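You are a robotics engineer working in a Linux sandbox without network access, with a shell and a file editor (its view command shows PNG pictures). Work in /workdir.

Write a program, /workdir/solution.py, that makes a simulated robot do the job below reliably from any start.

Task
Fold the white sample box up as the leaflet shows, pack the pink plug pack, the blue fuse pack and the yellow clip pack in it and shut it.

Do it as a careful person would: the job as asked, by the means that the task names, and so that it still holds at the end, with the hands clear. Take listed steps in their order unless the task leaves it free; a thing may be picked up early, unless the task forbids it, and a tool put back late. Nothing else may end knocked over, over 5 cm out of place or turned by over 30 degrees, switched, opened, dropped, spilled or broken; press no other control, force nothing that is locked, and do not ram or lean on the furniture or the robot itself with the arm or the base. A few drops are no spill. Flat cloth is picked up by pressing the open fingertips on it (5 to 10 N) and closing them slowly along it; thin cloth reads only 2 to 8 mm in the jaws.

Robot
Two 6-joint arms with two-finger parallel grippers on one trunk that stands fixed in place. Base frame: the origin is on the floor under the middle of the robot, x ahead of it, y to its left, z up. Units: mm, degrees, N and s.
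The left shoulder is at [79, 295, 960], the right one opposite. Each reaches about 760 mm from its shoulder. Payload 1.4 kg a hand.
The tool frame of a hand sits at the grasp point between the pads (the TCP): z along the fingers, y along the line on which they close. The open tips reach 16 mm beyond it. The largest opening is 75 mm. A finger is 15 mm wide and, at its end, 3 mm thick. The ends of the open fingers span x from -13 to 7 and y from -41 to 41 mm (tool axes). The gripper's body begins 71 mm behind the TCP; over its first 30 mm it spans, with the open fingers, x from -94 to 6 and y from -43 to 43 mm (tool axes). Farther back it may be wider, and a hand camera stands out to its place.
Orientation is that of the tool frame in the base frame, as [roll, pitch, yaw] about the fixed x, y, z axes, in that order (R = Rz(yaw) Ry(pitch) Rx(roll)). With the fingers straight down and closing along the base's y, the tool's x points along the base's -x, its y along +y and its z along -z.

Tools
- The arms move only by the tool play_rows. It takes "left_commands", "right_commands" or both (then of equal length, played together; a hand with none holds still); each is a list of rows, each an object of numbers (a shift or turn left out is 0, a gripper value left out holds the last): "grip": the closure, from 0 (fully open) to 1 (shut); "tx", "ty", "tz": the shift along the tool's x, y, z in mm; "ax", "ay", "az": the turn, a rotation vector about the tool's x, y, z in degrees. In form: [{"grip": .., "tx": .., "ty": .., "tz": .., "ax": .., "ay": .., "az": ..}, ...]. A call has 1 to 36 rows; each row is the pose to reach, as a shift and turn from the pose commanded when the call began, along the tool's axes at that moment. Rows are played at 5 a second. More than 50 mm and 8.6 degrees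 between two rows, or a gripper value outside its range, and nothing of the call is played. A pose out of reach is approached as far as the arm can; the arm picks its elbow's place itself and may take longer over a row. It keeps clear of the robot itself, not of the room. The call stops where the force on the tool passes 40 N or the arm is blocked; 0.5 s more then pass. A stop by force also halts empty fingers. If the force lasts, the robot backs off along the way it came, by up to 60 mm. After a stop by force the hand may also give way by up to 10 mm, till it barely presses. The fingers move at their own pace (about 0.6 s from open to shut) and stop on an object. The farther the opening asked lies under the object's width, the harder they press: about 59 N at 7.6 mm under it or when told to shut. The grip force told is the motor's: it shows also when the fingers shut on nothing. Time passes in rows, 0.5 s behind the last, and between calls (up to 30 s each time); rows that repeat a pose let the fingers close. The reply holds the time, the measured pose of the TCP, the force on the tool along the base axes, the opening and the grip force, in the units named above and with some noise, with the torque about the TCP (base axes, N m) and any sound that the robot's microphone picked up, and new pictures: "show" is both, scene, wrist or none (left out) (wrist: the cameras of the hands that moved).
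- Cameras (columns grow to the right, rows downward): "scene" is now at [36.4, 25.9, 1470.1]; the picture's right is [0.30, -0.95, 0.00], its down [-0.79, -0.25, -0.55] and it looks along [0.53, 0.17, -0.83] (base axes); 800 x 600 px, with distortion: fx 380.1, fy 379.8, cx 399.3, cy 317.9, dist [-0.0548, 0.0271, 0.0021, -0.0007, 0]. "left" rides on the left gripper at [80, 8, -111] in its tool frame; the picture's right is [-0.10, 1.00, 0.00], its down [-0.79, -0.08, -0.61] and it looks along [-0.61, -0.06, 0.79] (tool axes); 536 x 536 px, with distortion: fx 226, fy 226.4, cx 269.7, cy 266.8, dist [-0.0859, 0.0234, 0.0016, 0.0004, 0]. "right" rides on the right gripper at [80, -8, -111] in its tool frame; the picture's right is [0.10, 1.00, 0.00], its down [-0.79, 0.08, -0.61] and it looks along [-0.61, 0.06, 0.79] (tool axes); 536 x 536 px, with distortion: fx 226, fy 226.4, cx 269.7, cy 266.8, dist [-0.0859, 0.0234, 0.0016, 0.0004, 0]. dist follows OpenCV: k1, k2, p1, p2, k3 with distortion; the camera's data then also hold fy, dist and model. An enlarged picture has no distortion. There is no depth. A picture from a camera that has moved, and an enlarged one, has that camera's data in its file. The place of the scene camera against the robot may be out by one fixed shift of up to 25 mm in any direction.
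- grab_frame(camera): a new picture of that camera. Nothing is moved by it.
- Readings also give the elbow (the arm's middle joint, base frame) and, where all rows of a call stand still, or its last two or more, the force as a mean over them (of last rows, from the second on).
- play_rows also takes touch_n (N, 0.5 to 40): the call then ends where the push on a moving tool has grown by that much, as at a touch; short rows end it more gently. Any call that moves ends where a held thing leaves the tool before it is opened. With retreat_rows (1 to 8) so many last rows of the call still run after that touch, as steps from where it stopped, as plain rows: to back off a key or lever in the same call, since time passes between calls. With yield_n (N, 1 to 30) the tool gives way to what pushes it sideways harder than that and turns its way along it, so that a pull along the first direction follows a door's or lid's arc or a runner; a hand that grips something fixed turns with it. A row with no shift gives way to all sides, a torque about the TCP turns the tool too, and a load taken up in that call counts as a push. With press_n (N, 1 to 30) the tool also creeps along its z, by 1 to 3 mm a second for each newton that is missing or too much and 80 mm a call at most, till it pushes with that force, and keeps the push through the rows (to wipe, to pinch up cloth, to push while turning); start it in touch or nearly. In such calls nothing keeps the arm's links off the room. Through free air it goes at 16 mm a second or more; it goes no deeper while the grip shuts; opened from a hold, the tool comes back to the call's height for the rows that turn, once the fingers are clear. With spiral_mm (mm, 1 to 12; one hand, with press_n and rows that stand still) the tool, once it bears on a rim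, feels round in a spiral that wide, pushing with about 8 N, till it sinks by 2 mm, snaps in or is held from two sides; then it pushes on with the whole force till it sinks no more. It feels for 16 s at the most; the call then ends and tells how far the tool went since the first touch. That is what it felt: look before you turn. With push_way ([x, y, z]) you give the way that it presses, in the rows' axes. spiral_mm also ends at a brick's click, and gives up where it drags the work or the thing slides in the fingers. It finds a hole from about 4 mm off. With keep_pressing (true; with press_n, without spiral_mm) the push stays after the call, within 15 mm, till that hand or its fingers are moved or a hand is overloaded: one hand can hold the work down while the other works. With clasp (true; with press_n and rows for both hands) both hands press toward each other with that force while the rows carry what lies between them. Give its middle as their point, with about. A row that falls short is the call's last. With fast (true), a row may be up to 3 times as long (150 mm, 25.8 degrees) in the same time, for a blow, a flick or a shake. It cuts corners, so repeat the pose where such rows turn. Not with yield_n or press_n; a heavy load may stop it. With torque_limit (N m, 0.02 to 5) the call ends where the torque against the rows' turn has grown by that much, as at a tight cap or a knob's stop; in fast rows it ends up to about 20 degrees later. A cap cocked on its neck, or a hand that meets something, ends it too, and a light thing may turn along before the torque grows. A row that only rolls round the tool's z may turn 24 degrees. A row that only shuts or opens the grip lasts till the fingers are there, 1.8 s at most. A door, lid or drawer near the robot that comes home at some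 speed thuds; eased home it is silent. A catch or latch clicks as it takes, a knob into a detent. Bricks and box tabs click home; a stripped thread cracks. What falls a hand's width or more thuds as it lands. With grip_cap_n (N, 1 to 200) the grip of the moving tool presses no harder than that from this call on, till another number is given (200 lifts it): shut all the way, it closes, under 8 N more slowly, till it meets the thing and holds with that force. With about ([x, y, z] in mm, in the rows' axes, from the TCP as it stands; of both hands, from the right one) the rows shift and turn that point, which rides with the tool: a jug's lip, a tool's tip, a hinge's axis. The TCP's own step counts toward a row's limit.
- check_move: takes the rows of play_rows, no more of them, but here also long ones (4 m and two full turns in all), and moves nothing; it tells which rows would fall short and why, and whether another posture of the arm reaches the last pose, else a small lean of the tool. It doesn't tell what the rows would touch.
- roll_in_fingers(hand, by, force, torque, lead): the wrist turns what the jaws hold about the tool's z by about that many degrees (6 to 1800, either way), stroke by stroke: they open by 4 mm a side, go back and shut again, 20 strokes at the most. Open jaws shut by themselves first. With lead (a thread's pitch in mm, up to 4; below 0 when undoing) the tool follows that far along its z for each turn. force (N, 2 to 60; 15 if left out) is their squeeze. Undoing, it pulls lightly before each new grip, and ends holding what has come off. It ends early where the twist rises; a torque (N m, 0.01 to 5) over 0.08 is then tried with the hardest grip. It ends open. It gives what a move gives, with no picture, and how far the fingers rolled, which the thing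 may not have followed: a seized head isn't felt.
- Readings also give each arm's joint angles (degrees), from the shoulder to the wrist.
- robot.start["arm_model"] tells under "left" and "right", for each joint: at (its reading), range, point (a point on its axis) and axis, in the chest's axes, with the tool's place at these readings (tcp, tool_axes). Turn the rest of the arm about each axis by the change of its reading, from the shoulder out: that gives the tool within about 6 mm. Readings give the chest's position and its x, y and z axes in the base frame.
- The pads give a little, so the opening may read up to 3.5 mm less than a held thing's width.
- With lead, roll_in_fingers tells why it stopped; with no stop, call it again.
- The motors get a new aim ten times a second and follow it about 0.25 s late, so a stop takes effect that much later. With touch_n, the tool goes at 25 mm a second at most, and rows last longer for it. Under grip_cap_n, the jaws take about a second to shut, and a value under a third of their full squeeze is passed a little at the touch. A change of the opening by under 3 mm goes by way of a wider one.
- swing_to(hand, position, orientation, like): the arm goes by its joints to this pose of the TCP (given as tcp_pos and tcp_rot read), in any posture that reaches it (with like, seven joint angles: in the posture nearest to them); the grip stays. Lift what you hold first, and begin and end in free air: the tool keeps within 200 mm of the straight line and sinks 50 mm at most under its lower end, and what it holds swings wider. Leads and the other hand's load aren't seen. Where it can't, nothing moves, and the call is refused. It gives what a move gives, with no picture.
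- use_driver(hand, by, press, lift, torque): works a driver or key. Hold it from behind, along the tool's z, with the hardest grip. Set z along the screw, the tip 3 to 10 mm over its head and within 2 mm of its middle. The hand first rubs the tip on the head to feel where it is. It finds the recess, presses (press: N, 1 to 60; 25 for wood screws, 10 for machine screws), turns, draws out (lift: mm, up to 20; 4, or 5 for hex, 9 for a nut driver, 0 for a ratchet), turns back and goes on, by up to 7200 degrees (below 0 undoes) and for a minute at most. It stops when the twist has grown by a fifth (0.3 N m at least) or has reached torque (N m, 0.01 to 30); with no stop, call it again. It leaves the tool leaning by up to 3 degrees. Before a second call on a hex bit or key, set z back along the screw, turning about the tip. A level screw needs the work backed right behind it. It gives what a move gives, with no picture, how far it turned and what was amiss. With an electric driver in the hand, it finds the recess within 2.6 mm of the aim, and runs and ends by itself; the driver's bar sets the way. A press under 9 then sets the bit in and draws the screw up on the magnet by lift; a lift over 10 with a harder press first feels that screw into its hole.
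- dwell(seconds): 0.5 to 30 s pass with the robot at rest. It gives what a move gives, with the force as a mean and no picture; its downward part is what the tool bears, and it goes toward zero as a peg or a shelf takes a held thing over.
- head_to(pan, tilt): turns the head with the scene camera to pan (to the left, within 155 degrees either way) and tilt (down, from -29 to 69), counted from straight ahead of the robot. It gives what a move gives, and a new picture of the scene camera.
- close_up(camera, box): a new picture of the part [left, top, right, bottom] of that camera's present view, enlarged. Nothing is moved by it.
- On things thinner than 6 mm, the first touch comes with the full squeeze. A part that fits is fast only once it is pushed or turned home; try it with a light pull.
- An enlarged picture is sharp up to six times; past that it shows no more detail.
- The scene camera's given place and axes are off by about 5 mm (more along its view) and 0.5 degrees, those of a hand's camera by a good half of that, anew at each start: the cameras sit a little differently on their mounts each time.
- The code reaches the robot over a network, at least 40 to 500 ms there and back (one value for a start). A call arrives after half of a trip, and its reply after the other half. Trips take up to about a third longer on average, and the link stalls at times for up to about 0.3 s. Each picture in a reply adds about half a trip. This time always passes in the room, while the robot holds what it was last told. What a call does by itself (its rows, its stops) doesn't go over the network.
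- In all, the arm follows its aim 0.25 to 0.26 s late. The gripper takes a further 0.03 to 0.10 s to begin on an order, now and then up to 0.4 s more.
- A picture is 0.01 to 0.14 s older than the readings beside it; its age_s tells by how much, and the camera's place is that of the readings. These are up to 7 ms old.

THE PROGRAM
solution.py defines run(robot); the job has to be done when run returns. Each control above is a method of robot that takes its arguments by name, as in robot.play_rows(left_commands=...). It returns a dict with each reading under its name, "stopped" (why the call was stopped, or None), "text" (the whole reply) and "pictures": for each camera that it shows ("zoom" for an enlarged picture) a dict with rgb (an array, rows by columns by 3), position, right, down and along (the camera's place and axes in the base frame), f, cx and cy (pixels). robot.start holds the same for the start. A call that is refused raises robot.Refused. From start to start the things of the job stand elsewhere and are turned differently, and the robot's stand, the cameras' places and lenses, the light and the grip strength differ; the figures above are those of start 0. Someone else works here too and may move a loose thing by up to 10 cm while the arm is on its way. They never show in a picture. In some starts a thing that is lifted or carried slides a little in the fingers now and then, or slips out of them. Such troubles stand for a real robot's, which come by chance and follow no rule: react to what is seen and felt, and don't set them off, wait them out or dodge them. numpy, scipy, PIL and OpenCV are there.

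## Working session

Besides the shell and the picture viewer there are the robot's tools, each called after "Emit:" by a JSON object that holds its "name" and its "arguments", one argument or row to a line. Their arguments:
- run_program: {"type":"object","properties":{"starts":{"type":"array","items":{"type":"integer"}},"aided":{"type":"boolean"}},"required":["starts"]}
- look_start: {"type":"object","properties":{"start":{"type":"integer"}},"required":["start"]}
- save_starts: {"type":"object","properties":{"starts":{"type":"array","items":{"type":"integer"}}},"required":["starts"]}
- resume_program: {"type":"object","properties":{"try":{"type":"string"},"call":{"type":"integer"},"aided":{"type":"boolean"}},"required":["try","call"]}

Start 0 reads:
clock: 0.0
left_tcp_pos: [332.8, 209.2, 961.3]
left_tcp_rot: [-179.3, -0.1, 179.9]
left_wrist_force: [0.7, 0.1, 0.0]
left_torque: [-0.03, 0.02, 0.0]
left_gripper_width: 74.9
left_grip_force: 0.0
left_joint angles: [15.6, 12.6, 0.0, 94.8, 72.5, 89.4, 15.5]
left_elbow: [135.1, 278.8, 1217.9]
right_tcp_pos: [276.0, -440.8, 980.4]
right_tcp_rot: [-179.1, 0.0, 179.8]
right_wrist_force: [-0.5, 0.6, 0.2]
right_torque: [-0.01, -0.02, -0.01]
right_gripper_width: 74.9
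right_grip_force: 0.0
right_joint angles: [-28.1, 4.8, 0.0, 99.5, 75.3, 90.7, -27.9]
right_elbow: [96.8, -320.1, 1223.0]
chest position: [0.1, 0.2, 960.2]
chest axes: [[1.0, -0.0002, 0.0], [0.0002, 1.0, 0.0], [0.0, 0.0, 1.0]]
head pan, tilt: [17.4, 56.4]
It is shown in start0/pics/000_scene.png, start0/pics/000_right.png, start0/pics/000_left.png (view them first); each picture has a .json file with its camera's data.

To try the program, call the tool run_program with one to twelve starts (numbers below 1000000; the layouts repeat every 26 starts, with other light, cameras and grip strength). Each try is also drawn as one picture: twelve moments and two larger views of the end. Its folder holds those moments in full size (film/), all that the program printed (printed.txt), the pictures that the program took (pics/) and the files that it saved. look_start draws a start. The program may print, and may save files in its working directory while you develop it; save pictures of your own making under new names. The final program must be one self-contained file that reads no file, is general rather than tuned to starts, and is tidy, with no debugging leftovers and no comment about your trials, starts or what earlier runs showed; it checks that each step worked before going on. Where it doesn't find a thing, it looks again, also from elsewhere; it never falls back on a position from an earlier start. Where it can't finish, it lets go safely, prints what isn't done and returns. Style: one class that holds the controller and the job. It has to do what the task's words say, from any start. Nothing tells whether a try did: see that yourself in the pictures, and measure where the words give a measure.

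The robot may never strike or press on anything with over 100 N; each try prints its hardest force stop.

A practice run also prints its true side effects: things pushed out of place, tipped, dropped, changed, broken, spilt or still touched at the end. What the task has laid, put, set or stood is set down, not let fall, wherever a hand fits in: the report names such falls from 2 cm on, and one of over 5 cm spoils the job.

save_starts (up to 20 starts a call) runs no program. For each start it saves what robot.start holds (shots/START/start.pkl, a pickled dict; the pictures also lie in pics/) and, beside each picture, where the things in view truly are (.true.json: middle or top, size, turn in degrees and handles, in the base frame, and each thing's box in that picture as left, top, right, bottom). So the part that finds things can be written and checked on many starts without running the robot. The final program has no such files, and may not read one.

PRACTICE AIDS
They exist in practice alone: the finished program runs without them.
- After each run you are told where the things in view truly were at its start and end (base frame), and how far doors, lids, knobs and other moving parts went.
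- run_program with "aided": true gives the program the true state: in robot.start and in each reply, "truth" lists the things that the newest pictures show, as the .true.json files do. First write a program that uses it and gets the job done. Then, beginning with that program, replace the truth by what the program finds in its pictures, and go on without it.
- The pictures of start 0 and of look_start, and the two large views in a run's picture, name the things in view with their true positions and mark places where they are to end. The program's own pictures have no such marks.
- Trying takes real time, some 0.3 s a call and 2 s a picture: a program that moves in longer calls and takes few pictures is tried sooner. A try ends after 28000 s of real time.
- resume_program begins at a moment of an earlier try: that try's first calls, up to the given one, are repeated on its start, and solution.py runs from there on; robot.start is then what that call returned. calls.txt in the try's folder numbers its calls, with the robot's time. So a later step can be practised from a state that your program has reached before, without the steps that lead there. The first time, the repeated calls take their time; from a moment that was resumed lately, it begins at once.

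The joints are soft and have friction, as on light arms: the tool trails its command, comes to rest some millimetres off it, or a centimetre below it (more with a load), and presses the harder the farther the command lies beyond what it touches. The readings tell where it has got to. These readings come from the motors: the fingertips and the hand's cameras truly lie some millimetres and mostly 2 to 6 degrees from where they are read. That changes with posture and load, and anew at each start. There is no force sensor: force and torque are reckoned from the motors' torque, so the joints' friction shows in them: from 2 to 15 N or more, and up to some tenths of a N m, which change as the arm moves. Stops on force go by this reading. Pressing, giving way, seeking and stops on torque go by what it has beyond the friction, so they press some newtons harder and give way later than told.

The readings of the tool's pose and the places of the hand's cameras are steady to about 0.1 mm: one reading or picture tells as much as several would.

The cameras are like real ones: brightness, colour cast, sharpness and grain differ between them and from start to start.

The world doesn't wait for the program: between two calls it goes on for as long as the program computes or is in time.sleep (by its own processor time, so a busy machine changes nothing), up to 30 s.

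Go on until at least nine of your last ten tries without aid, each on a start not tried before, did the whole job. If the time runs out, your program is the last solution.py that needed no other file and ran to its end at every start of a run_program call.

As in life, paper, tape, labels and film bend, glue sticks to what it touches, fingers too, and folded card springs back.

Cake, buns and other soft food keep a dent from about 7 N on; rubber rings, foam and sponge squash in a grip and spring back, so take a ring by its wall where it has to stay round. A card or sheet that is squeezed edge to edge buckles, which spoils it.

```bash
cd /workdir; ls -laR . | head -50; cat start0/pics/*.json; nproc; free -g; python3 -V
```

```text
.:
total 16
drwxr-xr-x  4 agent agent 4096 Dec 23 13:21 .
drwxr-xr-x 22 root  root  4096 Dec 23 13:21 ..
drwxr-xr-x  2 agent agent 4096 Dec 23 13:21 pics
drwxr-xr-x  3 agent agent 4096 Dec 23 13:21 start0

./pics:
total 8
drwxr-xr-x 2 agent agent 4096 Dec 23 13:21 .
drwxr-xr-x 4 agent agent 4096 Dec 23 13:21 ..

./start0:
total 12
drwxr-xr-x 3 agent agent 4096 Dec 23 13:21 .
drwxr-xr-x 4 agent agent 4096 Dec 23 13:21 ..
drwxr-xr-x 2 agent agent 4096 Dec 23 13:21 pics

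./start0/pics:
total 1556
drwxr-xr-x 2 agent agent   4096 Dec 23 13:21 .
drwxr-xr-x 3 agent agent   4096 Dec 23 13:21 ..
-rw-r--r-- 1 agent agent    275 Jan  1  1970 000_left.json
-rw-r--r-- 1 agent agent 405161 Jan  1  1970 000_left.png
-rw-r--r-- 1 agent agent    276 Jan  1  1970 000_right.json
-rw-r--r-- 1 agent agent 451310 Jan  1  1970 000_right.png
-rw-r--r-- 1 agent agent    272 Jan  1  1970 000_scene.json
-rw-r--r-- 1 agent agent 710654 Jan  1  1970 000_scene.png
{"position": [252.8, 218.5, 1072.7], "right": [0.0994, 0.9949, -0.0131], "down": [0.7884, -0.0707, 0.6111], "along": [0.607, -0.0711, -0.7915], "f": 226.0, "cx": 269.7, "cy": 266.8, "fy": 226.4, "dist": [-0.0859, 0.0234, 0.0016, 0.0004, 0], "model": "radial", "age_s": 0.136}{"position": [196.4, -446.7, 1091.2], "right": [-0.0942, 0.9954, -0.0163], "down": [0.7878, 0.0846, 0.6102], "along": [0.6088, 0.0446, -0.7921], "f": 226.0, "cx": 269.7, "cy": 266.8, "fy": 226.4, "dist": [-0.0859, 0.0234, 0.0016, 0.0004, 0], "model": "radial", "age_s": 0.131}{"position": [36.4, 25.9, 1470.1], "right": [0.2996, -0.9541, 0.0], "down": [-0.7946, -0.2495, -0.5535], "along": [0.528, 0.1658, -0.8329], "f": 380.1, "cx": 399.3, "cy": 317.9, "fy": 379.8, "dist": [-0.0548, 0.0271, 0.0021, -0.0007, 0], "model": "radial", "age_s": 0.115}2
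               total        used        free      shared  buff/cache   available
Mem:               3           0           3           0           0           3
Swap:              0           0           0
Python 3.13.15
```

View /workdir/start0/pics/000_scene.png

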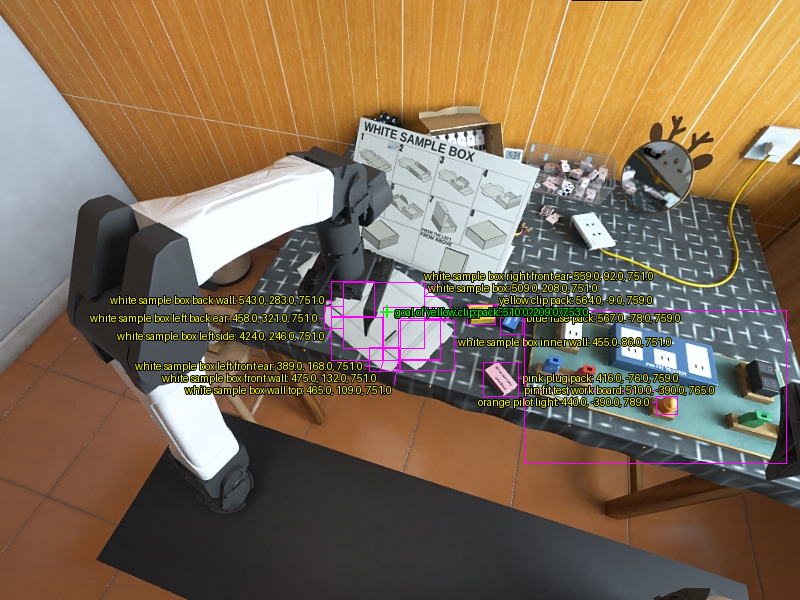

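View /workdir/start0/pics/000_left.png

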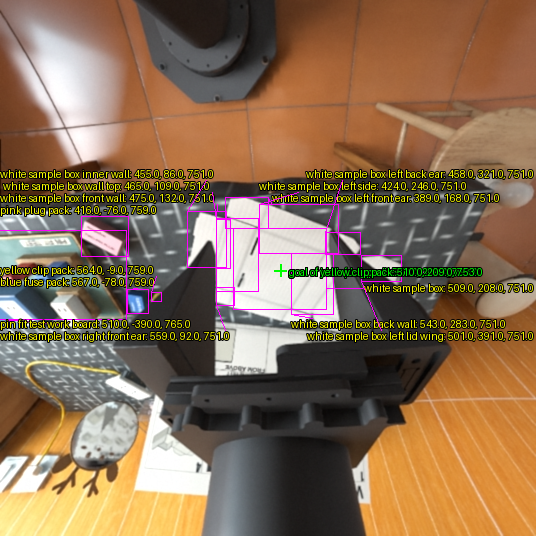

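View /workdir/start0/pics/000_right.png

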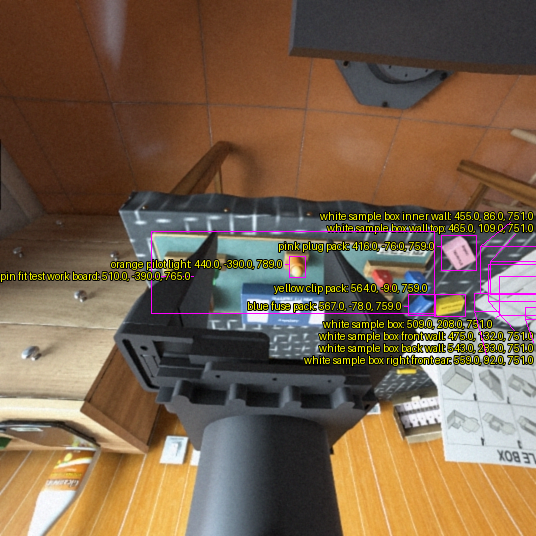

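Emit:
{"name": "save_starts", "arguments": {
  "starts": [0,1,2,3,4,5,6,7,8,9,10,11,12]
}}

```text
shots/0: start.pkl, pics/000_scene.true.json, pics/000_right.true.json, pics/000_left.true.json
shots/1: start.pkl, pics/000_scene.true.json, pics/000_right.true.json, pics/000_left.true.json
shots/2: start.pkl, pics/000_scene.true.json, pics/000_right.true.json, pics/000_left.true.json
shots/3: start.pkl, pics/000_scene.true.json, pics/000_right.true.json, pics/000_left.true.json
shots/4: start.pkl, pics/000_scene.true.json, pics/000_right.true.json, pics/000_left.true.json
shots/5: start.pkl, pics/000_scene.true.json, pics/000_right.true.json, pics/000_left.true.json
shots/6: start.pkl, pics/000_scene.true.json, pics/000_right.true.json, pics/000_left.true.json
shots/7: start.pkl, pics/000_scene.true.json, pics/000_right.true.json, pics/000_left.true.json
shots/8: start.pkl, pics/000_scene.true.json, pics/000_right.true.json, pics/000_left.true.json
shots/9: start.pkl, pics/000_scene.true.json, pics/000_right.true.json, pics/000_left.true.json
shots/10: start.pkl, pics/000_scene.true.json, pics/000_right.true.json, pics/000_left.true.json
shots/11: start.pkl, pics/000_scene.true.json, pics/000_right.true.json, pics/000_left.true.json
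shots/12: start.pkl, pics/000_scene.true.json, pics/000_right.true.json, pics/000_left.true.json
```

```bash
cd /workdir; cat > solution.py <<'E'
import numpy as np, json
def run(robot):
    s=robot.start
    for k,v in s.items():
        if k!='pictures': print(k, v)
    r=robot.close_up(camera='scene', box=[345,105,545,290])
    print({k:v for k,v in r.items() if k not in('pictures','truth')})
    print({k:v for k,v in r['pictures']['zoom'].items() if k!='rgb'})
    r=robot.swing_to(hand='left', position=[200,480,1000], orientation=[180,0,180])
    print(r['text'])
    r=robot.close_up(camera='scene', box=[345,105,545,290])
    r=robot.close_up(camera='scene', box=[350,120,450,200])
    r=robot.close_up(camera='scene', box=[430,140,540,230])
    r=robot.close_up(camera='scene', box=[350,180,450,270])
    r=robot.close_up(camera='scene', box=[410,190,530,290])
    r=robot.close_up(camera='scene', box=[260,230,480,400])
    r=robot.grab_frame(camera='scene')
    print(r.get('truth'))
E
```

```text
(no output)
```

Emit:
{"name": "run_program", "arguments": {
  "starts": [0],
  "aided": true
}}

```text
start 0: the program ran to its end; ended at 5 s after 9 calls; force stops 0; side effects: none; picture: runs/002_start0/film.png
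truly, at the start (base frame, mm): white sample box middle [509.0, 208.0, 751.0], turned -24.0 degrees; pink plug pack middle [416.0, -76.0, 759.0], turned 49.0 degrees; white sample box inside top [510.0, 209.0, 753.0], turned -24.0 degrees; blue fuse pack middle [567.0, -78.0, 759.0], turned 167.0 degrees; yellow clip pack middle [564.0, -9.0, 759.0], turned -68.0 degrees; white sample box left front ear middle [389.0, 168.0, 751.0], turned to -0.0 degrees (shut 90.0, open 0.0); white sample box left side middle [424.0, 246.0, 751.0], turned to -0.0 degrees (shut 90.0, open 0.0); orange pilot light middle [440.0, -390.0, 789.0], turned -90.0 degrees; white sample box front wall middle [475.0, 132.0, 751.0], turned to -0.0 degrees (shut 90.0, open 0.0); white sample box wall top middle [465.0, 109.0, 751.0], turned to -0.0 degrees (shut 90.0, open 0.0); white sample box left back ear middle [458.0, 321.0, 751.0], turned to 0.0 degrees (shut 90.0, open 0.0); white sample box inner wall middle [455.0, 86.0, 751.0], turned to 0.0 degrees (shut 90.0, open 0.0); white sample box back wall middle [543.0, 283.0, 751.0], turned to -0.0 degrees (shut 90.0, open 0.0); white sample box left lid wing middle [501.0, 391.0, 751.0], turned to 0.0 degrees (shut 90.0, open 0.0); pin fit test work board middle [510.0, -390.0, 765.0], turned -90.0 degrees; white sample box right front ear middle [559.0, 92.0, 751.0], turned to -0.0 degrees (shut 90.0, open 0.0)
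truly, at the end (base frame, mm): white sample box middle [509.0, 208.0, 751.0], turned -24.0 degrees; pink plug pack middle [416.0, -76.0, 759.0], turned 49.0 degrees; white sample box inside top [510.0, 209.0, 753.0], turned -24.0 degrees; blue fuse pack middle [567.0, -78.0, 759.0], turned 167.0 degrees; yellow clip pack middle [564.0, -9.0, 759.0], turned -68.0 degrees; orange pilot light middle [440.0, -390.0, 789.0], turned -90.0 degrees; pin fit test work board middle [510.0, -390.0, 765.0], turned -90.0 degrees; red trial plug middle [455.0, -230.0, 794.0], turned -90.0 degrees; pin fit tester middle [558.0, -390.0, 780.0], turned -90.0 degrees; blue trial plug middle [455.0, -165.0, 794.0], turned -90.0 degrees; white sample box left back ear middle [458.0, 321.0, 751.0], turned to 0.0 degrees (shut 90.0, open 0.0); white sample box left lid wing middle [501.0, 391.0, 751.0], turned to 0.0 degrees (shut 90.0, open 0.0); white sample box left side middle [424.0, 246.0, 751.0], turned to -0.0 degrees (shut 90.0, open 0.0); white twin adaptor middle [557.0, -200.0, 786.0], turned -90.0 degrees; white sample box left front ear middle [389.0, 168.0, 751.0], turned to -0.0 degrees (shut 90.0, open 0.0)
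truly, parts that move: white sample box left front ear turns from 90 (shut) to 0 (open) degrees: -0 at the start, -0 to -0 on the way, -0 at the end; white sample box left side turns from 90 (shut) to 0 (open) degrees: -0 at the start, -0 to -0 on the way, -0 at the end; white sample box front wall turns from 90 (shut) to 0 (open) degrees: -0 at the start, -0 to -0 on the way, -0 at the end; white sample box wall top turns from 90 (shut) to 0 (open) degrees: -0 at the start, -0 to -0 on the way, -0 at the end; white sample box left back ear turns from 90 (shut) to 0 (open) degrees: 0 at the start, 0 to 0 on the way, 0 at the end; white sample box inner wall turns from 90 (shut) to 0 (open) degrees: 0 at the start, 0 to 0 on the way, 0 at the end; white sample box back wall turns from 90 (shut) to 0 (open) degrees: -0 at the start, -0 to -0 on the way, -0 at the end; white sample box left lid wing turns from 90 (shut) to 0 (open) degrees: 0 at the start, 0 to 0 on the way, 0 at the end
, [0.0, 0.0, 1.0]]
head pan, tilt: [17.4, 56.4]
[{'name': 'white sample box', 'centre': [509.0, 208.0, 751.0], 'size': [143.0, 123.0, 3.0], 'yaw': -24.0, 'tilt': 0, 'foot_top_z': [750.0, 753.0]}, {'name': 'pink plug pack', 'centre': [416.0, -76.0, 759.0], 'size': [62.0, 36.0, 19.0], 'yaw': 49.0, 'tilt': 0, 'foot_top_z': [750.0, 769.0]}, {'name': 'white sample box inside', 'top': [510.0, 209.0, 753.0], 'size': [116.0, 86.0], 'yaw': -24.0}, {'name': 'blue fuse pack', 'centre': [567.0, -78.0, 759.0], 'size': [50.0, 30.0, 18.0], 'yaw': 167.0, 'tilt': 0, 'foot_top_z': [750.0, 768.0]}, {'name': 'yellow clip pack', 'centre': [564.0, -9.0, 759.0], 'size': [55.0, 40.0, 19.0], 'yaw': -68.0, 'tilt': 0, 'foot_top_z': [750.0, 769.0]}, {'name': 'orange pilot light', 'centre': [440.0, -390.0, 789.0], 'size':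 [28.0, 28.0, 49.0], 'yaw': -90.0, 'tilt': 0, 'foot_top_z': [764.0, 813.0]}, {'name': 'pin fit test work board', 'centre': [510.0, -390.0, 765.0], 'size': [520.0, 210.0, 30.0], 'yaw': -90.0, 'tilt': 0, 'foot_top_z': [750.0, 780.0]}, {'name': 'red trial plug', 'centre': [455.0, -230.0, 794.0], 'size': [28.0, 16.0, 58.0], 'yaw': -90.0, 'tilt': 0, 'foot_top_z': [764.0, 823.0]}, {'name': 'pin fit tester', 'centre': [558.0, -390.0, 780.0], 'size': [200.0, 96.0, 36.0], 'yaw': -90.0, 'tilt': 0, 'foot_top_z': [762.0, 798.0]}, {'name': 'blue trial plug', 'centre': [455.0, -165.0, 794.0], 'size': [28.0, 16.0, 58.0], 'yaw': -90.0, 'tilt': 0, 'foot_top_z': [764.0, 823.0]}, {'name': 'white sample box left back ear', 'centre': [458.0, 321.0, 751.0], 'handles': [[474.0, 334.0, 751.0]], 'moves': 'turns', 'axis': [0.91, -0.41, 0.0], 'pivot': [447.0, 299.0, 751.0], 'now': 0.0, 'shut_open': [90.0, 0.0]}, {'name': 'white sample box left lid wing', 'centre': [501.0, 391.0, 751.0], 'handles': [[494.0, 404.0, 751.0]], 'moves': 'turns', 'axis': [0.41, 0.91, 0.0], 'pivot': [514.0, 382.0, 751.0], 'now': 0.0, 'shut_open': [90.0, 0.0]}, {'name': 'white sample box left side', 'centre': [424.0, 246.0, 751.0], 'moves': 'turns', 'axis': [0.41, 0.91, 0.0], 'pivot': [444.0, 237.0, 751.0], 'now': -0.0, 'shut_open': [90.0, 0.0]}, {'name': 'white twin adaptor', 'centre': [557.0, -200.0, 786.0], 'size': [36.0, 66.0, 42.0], 'yaw': -90.0, 'tilt': 0, 'foot_top_z': [764.0, 807.0]}, {'name': 'white sample box left front ear', 'centre': [389.0, 168.0, 751.0], 'handles': [[389.0, 145.0, 751.0]], 'moves': 'turns', 'axis': [-0.91, 0.41, 0.0], 'pivot': [400.0, 193.0, 751.0], 'now': -0.0, 'shut_open': [90.0, 0.0]}]
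```

```bash
cd /workdir; ls -R runs/002_start0; cat runs/002_start0/printed.txt | head -c 9000; cat runs/002_start0/calls.txt
```

```text
runs/002_start0:
calls.txt
film
film.png
pics
printed.txt
solution.py

runs/002_start0/film:
00_0s.png
01_0s.png
02_0s.png
03_4s.png
04_4s.png
05_4s.png
06_4s.png
07_4s.png
08_4s.png
09_5s.png
10_5s.png
11_5s.png

runs/002_start0/pics:
000_left.json
000_left.png
000_right.json
000_right.png
000_scene.json
000_scene.png
001_zoom.json
001_zoom.png
003_zoom.json
003_zoom.png
004_zoom.json
004_zoom.png
005_zoom.json
005_zoom.png
006_zoom.json
006_zoom.png
007_zoom.json
007_zoom.png
008_zoom.json
008_zoom.png
009_scene.json
009_scene.png
stopped None
text clock: 0.0
left_tcp_pos: [332.8, 209.2, 961.3]
left_tcp_rot: [-179.3, -0.1, 179.9]
left_wrist_force: [0.7, 0.1, 0.0]
left_torque: [-0.03, 0.02, 0.0]
left_gripper_width: 74.9
left_grip_force: 0.0
left_joint angles: [15.6, 12.6, 0.0, 94.8, 72.5, 89.4, 15.5]
left_elbow: [135.1, 278.8, 1217.9]
right_tcp_pos: [276.0, -440.8, 980.4]
right_tcp_rot: [-179.1, 0.0, 179.8]
right_wrist_force: [-0.5, 0.6, 0.2]
right_torque: [-0.01, -0.02, -0.01]
right_gripper_width: 74.9
right_grip_force: 0.0
right_joint angles: [-28.1, 4.8, 0.0, 99.5, 75.3, 90.7, -27.9]
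right_elbow: [96.8, -320.1, 1223.0]
chest position: [0.1, 0.2, 960.2]
chest axes: [[1.0, -0.0002, 0.0], [0.0002, 1.0, 0.0], [0.0, 0.0, 1.0]]
head pan, tilt: [17.4, 56.4]
clock 0.0
left_tcp_pos [332.8, 209.2, 961.3]
left_tcp_rot [-179.3, -0.1, 179.9]
left_wrist_force [0.7, 0.1, 0.0]
left_torque [-0.03, 0.02, 0.0]
left_gripper_width 74.9
left_grip_force 0.0
left_joint angles [15.6, 12.6, 0.0, 94.8, 72.5, 89.4, 15.5]
left_elbow [135.1, 278.8, 1217.9]
right_tcp_pos [276.0, -440.8, 980.4]
right_tcp_rot [-179.1, 0.0, 179.8]
right_wrist_force [-0.5, 0.6, 0.2]
right_torque [-0.01, -0.02, -0.01]
right_gripper_width 74.9
right_grip_force 0.0
right_joint angles [-28.1, 4.8, 0.0, 99.5, 75.3, 90.7, -27.9]
right_elbow [96.8, -320.1, 1223.0]
chest position [0.1, 0.2, 960.2]
chest axes [[1.0, -0.0002, 0.0], [0.0002, 1.0, 0.0], [0.0, 0.0, 1.0]]
head pan, tilt [17.4, 56.4]
truth [{'name': 'white sample box', 'centre': [509.0, 208.0, 751.0], 'size': [143.0, 123.0, 3.0], 'yaw': -24.0, 'tilt': 0, 'foot_top_z': [750.0, 753.0]}, {'name': 'pink plug pack', 'centre': [416.0, -76.0, 759.0], 'size': [62.0, 36.0, 19.0], 'yaw': 49.0, 'tilt': 0, 'foot_top_z': [750.0, 769.0]}, {'name': 'white sample box inside', 'top': [510.0, 209.0, 753.0], 'size': [116.0, 86.0], 'yaw': -24.0}, {'name': 'blue fuse pack', 'centre': [567.0, -78.0, 759.0], 'size': [50.0, 30.0, 18.0], 'yaw': 167.0, 'tilt': 0, 'foot_top_z': [750.0, 768.0]}, {'name': 'yellow clip pack', 'centre': [564.0, -9.0, 759.0], 'size': [55.0, 40.0, 19.0], 'yaw': -68.0, 'tilt': 0, 'foot_top_z': [750.0, 769.0]}, {'name': 'white sample box left front ear', 'centre': [389.0, 168.0, 751.0], 'handles': [[389.0, 145.0, 751.0]], 'moves': 'turns', 'axis': [-0.91, 0.41, 0.0], 'pivot': [400.0, 193.0, 751.0], 'now': -0.0, 'shut_open': [90.0, 0.0]}, {'name': 'white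 sample box left side', 'centre': [424.0, 246.0, 751.0], 'moves': 'turns', 'axis': [0.41, 0.91, 0.0], 'pivot': [444.0, 237.0, 751.0], 'now': -0.0, 'shut_open': [90.0, 0.0]}, {'name': 'orange pilot light', 'centre': [440.0, -390.0, 789.0], 'size': [28.0, 28.0, 49.0], 'yaw': -90.0, 'tilt': 0, 'foot_top_z': [764.0, 813.0]}, {'name': 'white sample box front wall', 'centre': [475.0, 132.0, 751.0], 'moves': 'turns', 'axis': [-0.91, 0.41, 0.0], 'pivot': [484.0, 151.0, 751.0], 'now': -0.0, 'shut_open': [90.0, 0.0]}, {'name': 'white sample box wall top', 'centre': [465.0, 109.0, 751.0], 'moves': 'turns', 'axis': [-0.91, 0.41, 0.0], 'pivot': [466.0, 112.0, 751.0], 'now': -0.0, 'shut_open': [90.0, 0.0]}, {'name': 'white sample box left back ear', 'centre': [458.0, 321.0, 751.0], 'handles': [[474.0, 334.0, 751.0]], 'moves': 'turns', 'axis': [0.91, -0.41, 0.0], 'pivot': [447.0, 299.0, 751.0], 'now': 0.0, 'shut_open': [90.0, 0.0]}, {'name': 'white sample box inner wall', 'centre': [455.0, 86.0, 751.0], 'handles': [[450.0, 75.0, 751.0]], 'moves': 'turns', 'axis': [-0.91, 0.41, 0.0], 'pivot': [464.0, 106.0, 751.0], 'now': 0.0, 'shut_open': [90.0, 0.0]}, {'name': 'white sample box back wall', 'centre': [543.0, 283.0, 751.0], 'moves': 'turns', 'axis': [0.91, -0.41, 0.0], 'pivot': [534.0, 264.0, 751.0], 'now': -0.0, 'shut_open': [90.0, 0.0]}, {'name': 'white sample box left lid wing', 'centre': [501.0, 391.0, 751.0], 'handles': [[494.0, 404.0, 751.0]], 'moves': 'turns', 'axis': [0.41, 0.91, 0.0], 'pivot': [514.0, 382.0, 751.0], 'now': 0.0, 'shut_open': [90.0, 0.0]}, {'name': 'pin fit test work board', 'centre': [510.0, -390.0, 765.0], 'size': [520.0, 210.0, 30.0], 'yaw': -90.0, 'tilt': 0, 'foot_top_z': [750.0, 780.0]}, {'name': 'white sample box right front ear', 'centre': [559.0, 92.0, 751.0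], 'handles': [[547.0, 74.0, 751.0]], 'moves': 'turns', 'axis': [-0.91, 0.41, 0.0], 'pivot': [571.0, 116.0, 751.0], 'now': -0.0, 'shut_open': [90.0, 0.0]}]
arm_model {'left': {'at': [15.64, 12.55, 0.0, 94.81, 72.52, 89.35, 15.52], 'range': [[-148.0, 173.0], [-88.0, 118.0], [0.0, 0.0], [2.0, 175.0], [-88.0, 88.0], [2.0, 178.0], [-118.0, 118.0]], 'point': [[60.0, 300.0, -40.9], [79.3, 294.6, 0.0], [79.3, 294.6, 0.0], [134.5, 279.1, 257.7], [376.9, 211.2, 241.8], [415.1, 200.6, 167.9], [377.0, 210.8, 132.5]], 'axis': [[0.0, 0.0, -1.0], [0.2696, 0.963, 0.0], [0.0, 0.0, 0.0], [0.2696, 0.963, 0.0], [0.2696, 0.963, 0.0], [0.963, -0.2696, 0.002], [0.0012, 0.0114, 0.9999]], 'slides': [False, False, False, False, False, False, False], 'tcp': [332.9, 209.4, 1.6], 'tool_axes': [[-1.0, 0.0021, 0.0011], [0.0021, 0.9999, -0.0114], [-0.0012, -0.0114, -0.9999]]}, 'right': {'at': [-28.09, 4.76, 0.0, 99.53, 75.28, 90.74, -27.89], 'range': [[-148.0, 173.0], [-88.0, 118.0], [0.0, 0.0], [2.0, 175.0], [-88.0, 88.0], [2.0, 178.0], [-118.0, 118.0]], 'point': [[60.0, -300.0, -40.9], [77.7, -309.4, 0.0], [77.7, -309.4, 0.0], [97.0, -319.7, 263.1], [319.5, -438.5, 260.8], [354.8, -457.3, 187.1], [320.0, -439.3, 151.5]], 'axis': [[0.0, 0.0, 1.0], [0.4708, 0.8822, 0.0], [0.0, 0.0, 0.0], [0.4708, 0.8822, 0.0], [0.4708, 0.8822, 0.0], [-0.8822, 0.4708, -0.0076], [0.0006, -0.015, -0.9999]], 'slides': [False, False, False, False, False, False, False], 'tcp': [276.1, -441.1, 20.5], 'tool_axes': [[-1.0, 0.0036, -0.0006], [0.0036, 0.9999, -0.015], [0.0006, -0.015, -0.9999]]}}
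{'stopped': None, 'text': '3.16 times; it has an f, cx and cy of its own', '3.16 times; it has an f, cx and cy of its own': ''}
{'position': array([  36.4,   25.9, 1470.1]), 'right': array([ 0.2998, -0.954 ,  0.    ]), 'down': array([-0.7946, -0.2497, -0.5535]), 'along': array([ 0.528 ,  0.1659, -0.8329]), 'f': 1199.9, 'cx': 251.3, 'cy': 689.7, 'age_s': 0.129}
clock: 2.0
left_tcp_pos: [202.1, 481.6, 1000.1]
left_tcp_rot: [179.8, 0.3, -179.9]
left_wrist_force: [0.4, -2.2, -1.5]
left_torque: [0.01, 0.01, 0.05]
left_gripper_width: 74.9
left_grip_force: 0.0
left_joint angles: [-44.4, -2.8, 0.0, 102.8, 79.7, 89.9, -44.3]
left_elbow: [65.1, 304.9, 1223.9]
right_tcp_pos: [276.1, -440.8, 980.4]
right_tcp_rot: [-179.1, 0.0, 179.8]
right_wrist_force: [-0.9, -0.7, 0.0]
right_torque: [-0.04, 0.06, -0.02]
right_gripper_width: 74.9
right_grip_force: 0.0
right_joint angles: [-28.1, 4.8, 0.0, 99.5, 75.3, 90.8, -27.9]
right_elbow: [96.8, -320.1, 1223.0]
chest position: [0.1, 0.2, 960.2]
chest axes: [[1.0, 0.0001, 0.0], [-0.0001, 1.0, 0.0], [0.0, 0.0, 1.0]]
head pan, tilt: [17.4, 56.4]
[{'name': 'white sample box', 'centre': [509.0, 208.0, 751.0], 'size': [143.0, 123.0, 3.0], 'yaw': -24.0, 'tilt': 0, 'foot_top_z': [750.0, 753.0]}, {'name': 'pink plug pack', 'centre': [416.0, -76.0, 759.0], 'size': [62.0, 36.0, 19.0], 'yaw': 49.0, 'tilt': 0, 'foot_top_z': [750.0, 769.0]}, {'name': 'white sample box inside', 'top': [510.0, 209.0, 753.0], 'size': [116.0, 86.0], 'yaw': -24.0}, {'name': 'blue fuse pack', 'centre': [567.0, -78.0, 759.0], 'size': [50.0, 30.0, 18.0], 'yaw': 167.0, 'tilt': 0, 'foot_top_z': [750.0, 768.0]}, {'name': 'yellow clip pack', 'centre': [564.0, -9.0, 759.0], 'size': [55.0, 40.0, 19.0], 'yaw': -68.0, 'tilt': 0, 'foot_top_z': [750.0, 769.0]}, {'name': 'orange pilot light', 'centre':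 [440.0, -390.0, 789.0], 'size': [28.0, 28.0, 49.0], 'yaw': -90.0, 'tilt': 0, 'foot_top_z': [764.0, 813.0]}, {'name': 'pin fit test work board', 'centre': [510.0, -390.0, 765.0], 'size': [520.0, 210.0, 30.0], 'yaw': -90.0, 'tilt': 0, 'foot_top_z': [750.0, 780.0]}, {'name': 'red trial plug', 'centre': [455.0, -230.0, 794.0], 'size': [28.0, 16.0, 58.0], 'yaw': -90.0, 'tilt': 0, 'foot_top_z': [764.0, 823.0]}, {'name': 'pin fit tester', 'centre': [558.0, -390.0, 780.0], 'size': [200.0, 96.0, 36.0], 'yaw': -90.0, 'tilt': 0, 'foot_top_z': [762.0, 798.0]}, {'name': 'blue trial plug', 'centre': [455.0, -165.0, 794.0], 'size': [28.0, 16.0, 58.0], 'yaw': -90.0, 'tilt': 0, 'foot_top_z': [764.0, 823.0]}, {'name': 'white sample box left back ear', 'centre': [458.0, 321.0, 751.0], 'handles': [[474.0, 334.0, 751.0]], 'moves': 'turns', 'axis': [0.91, -0.41, 0.0], 'pivot': [447.0, 299.0, 751.0], 'now': 0.0, 'shut_open': [90.0, 0.0]}, {'name': 'white sample box left lid wing', 'centre': [501.0, 391.0, 751.0], 'handles': [[494.0, 404.0, 751.0]], 'moves': 'turns', 'axis': [0.41, 0.91, 0.0], 'pivot': [514.0, 382.0, 751.0], 'now': 0.0, 'shut_open': [90.0, 0.0]}, {'name': 'white sample box left side', 'centre': [424.0, 246.0, 751.0], 'moves': 'turns', 'axis': [0.41, 0.91, 0.0], 'pivot': [444.0, 237.0, 751.0], 'now': -0.0, 'shut_open': [90.0, 0.0]}, {'name': 'white twin adaptor', 'centre': [557.0, -200.0, 786.0], 'size': [36.0, 66.0, 42.0], 'yaw': -90.1 0.2 s close_up
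2 2.0 s swing_to
3 2.2 s close_up
4 2.6 s close_up
5 2.9 s close_up
6 3.3 s close_up
7 3.7 s close_up
8 4.1 s close_up
9 4.5 s grab_frame
```

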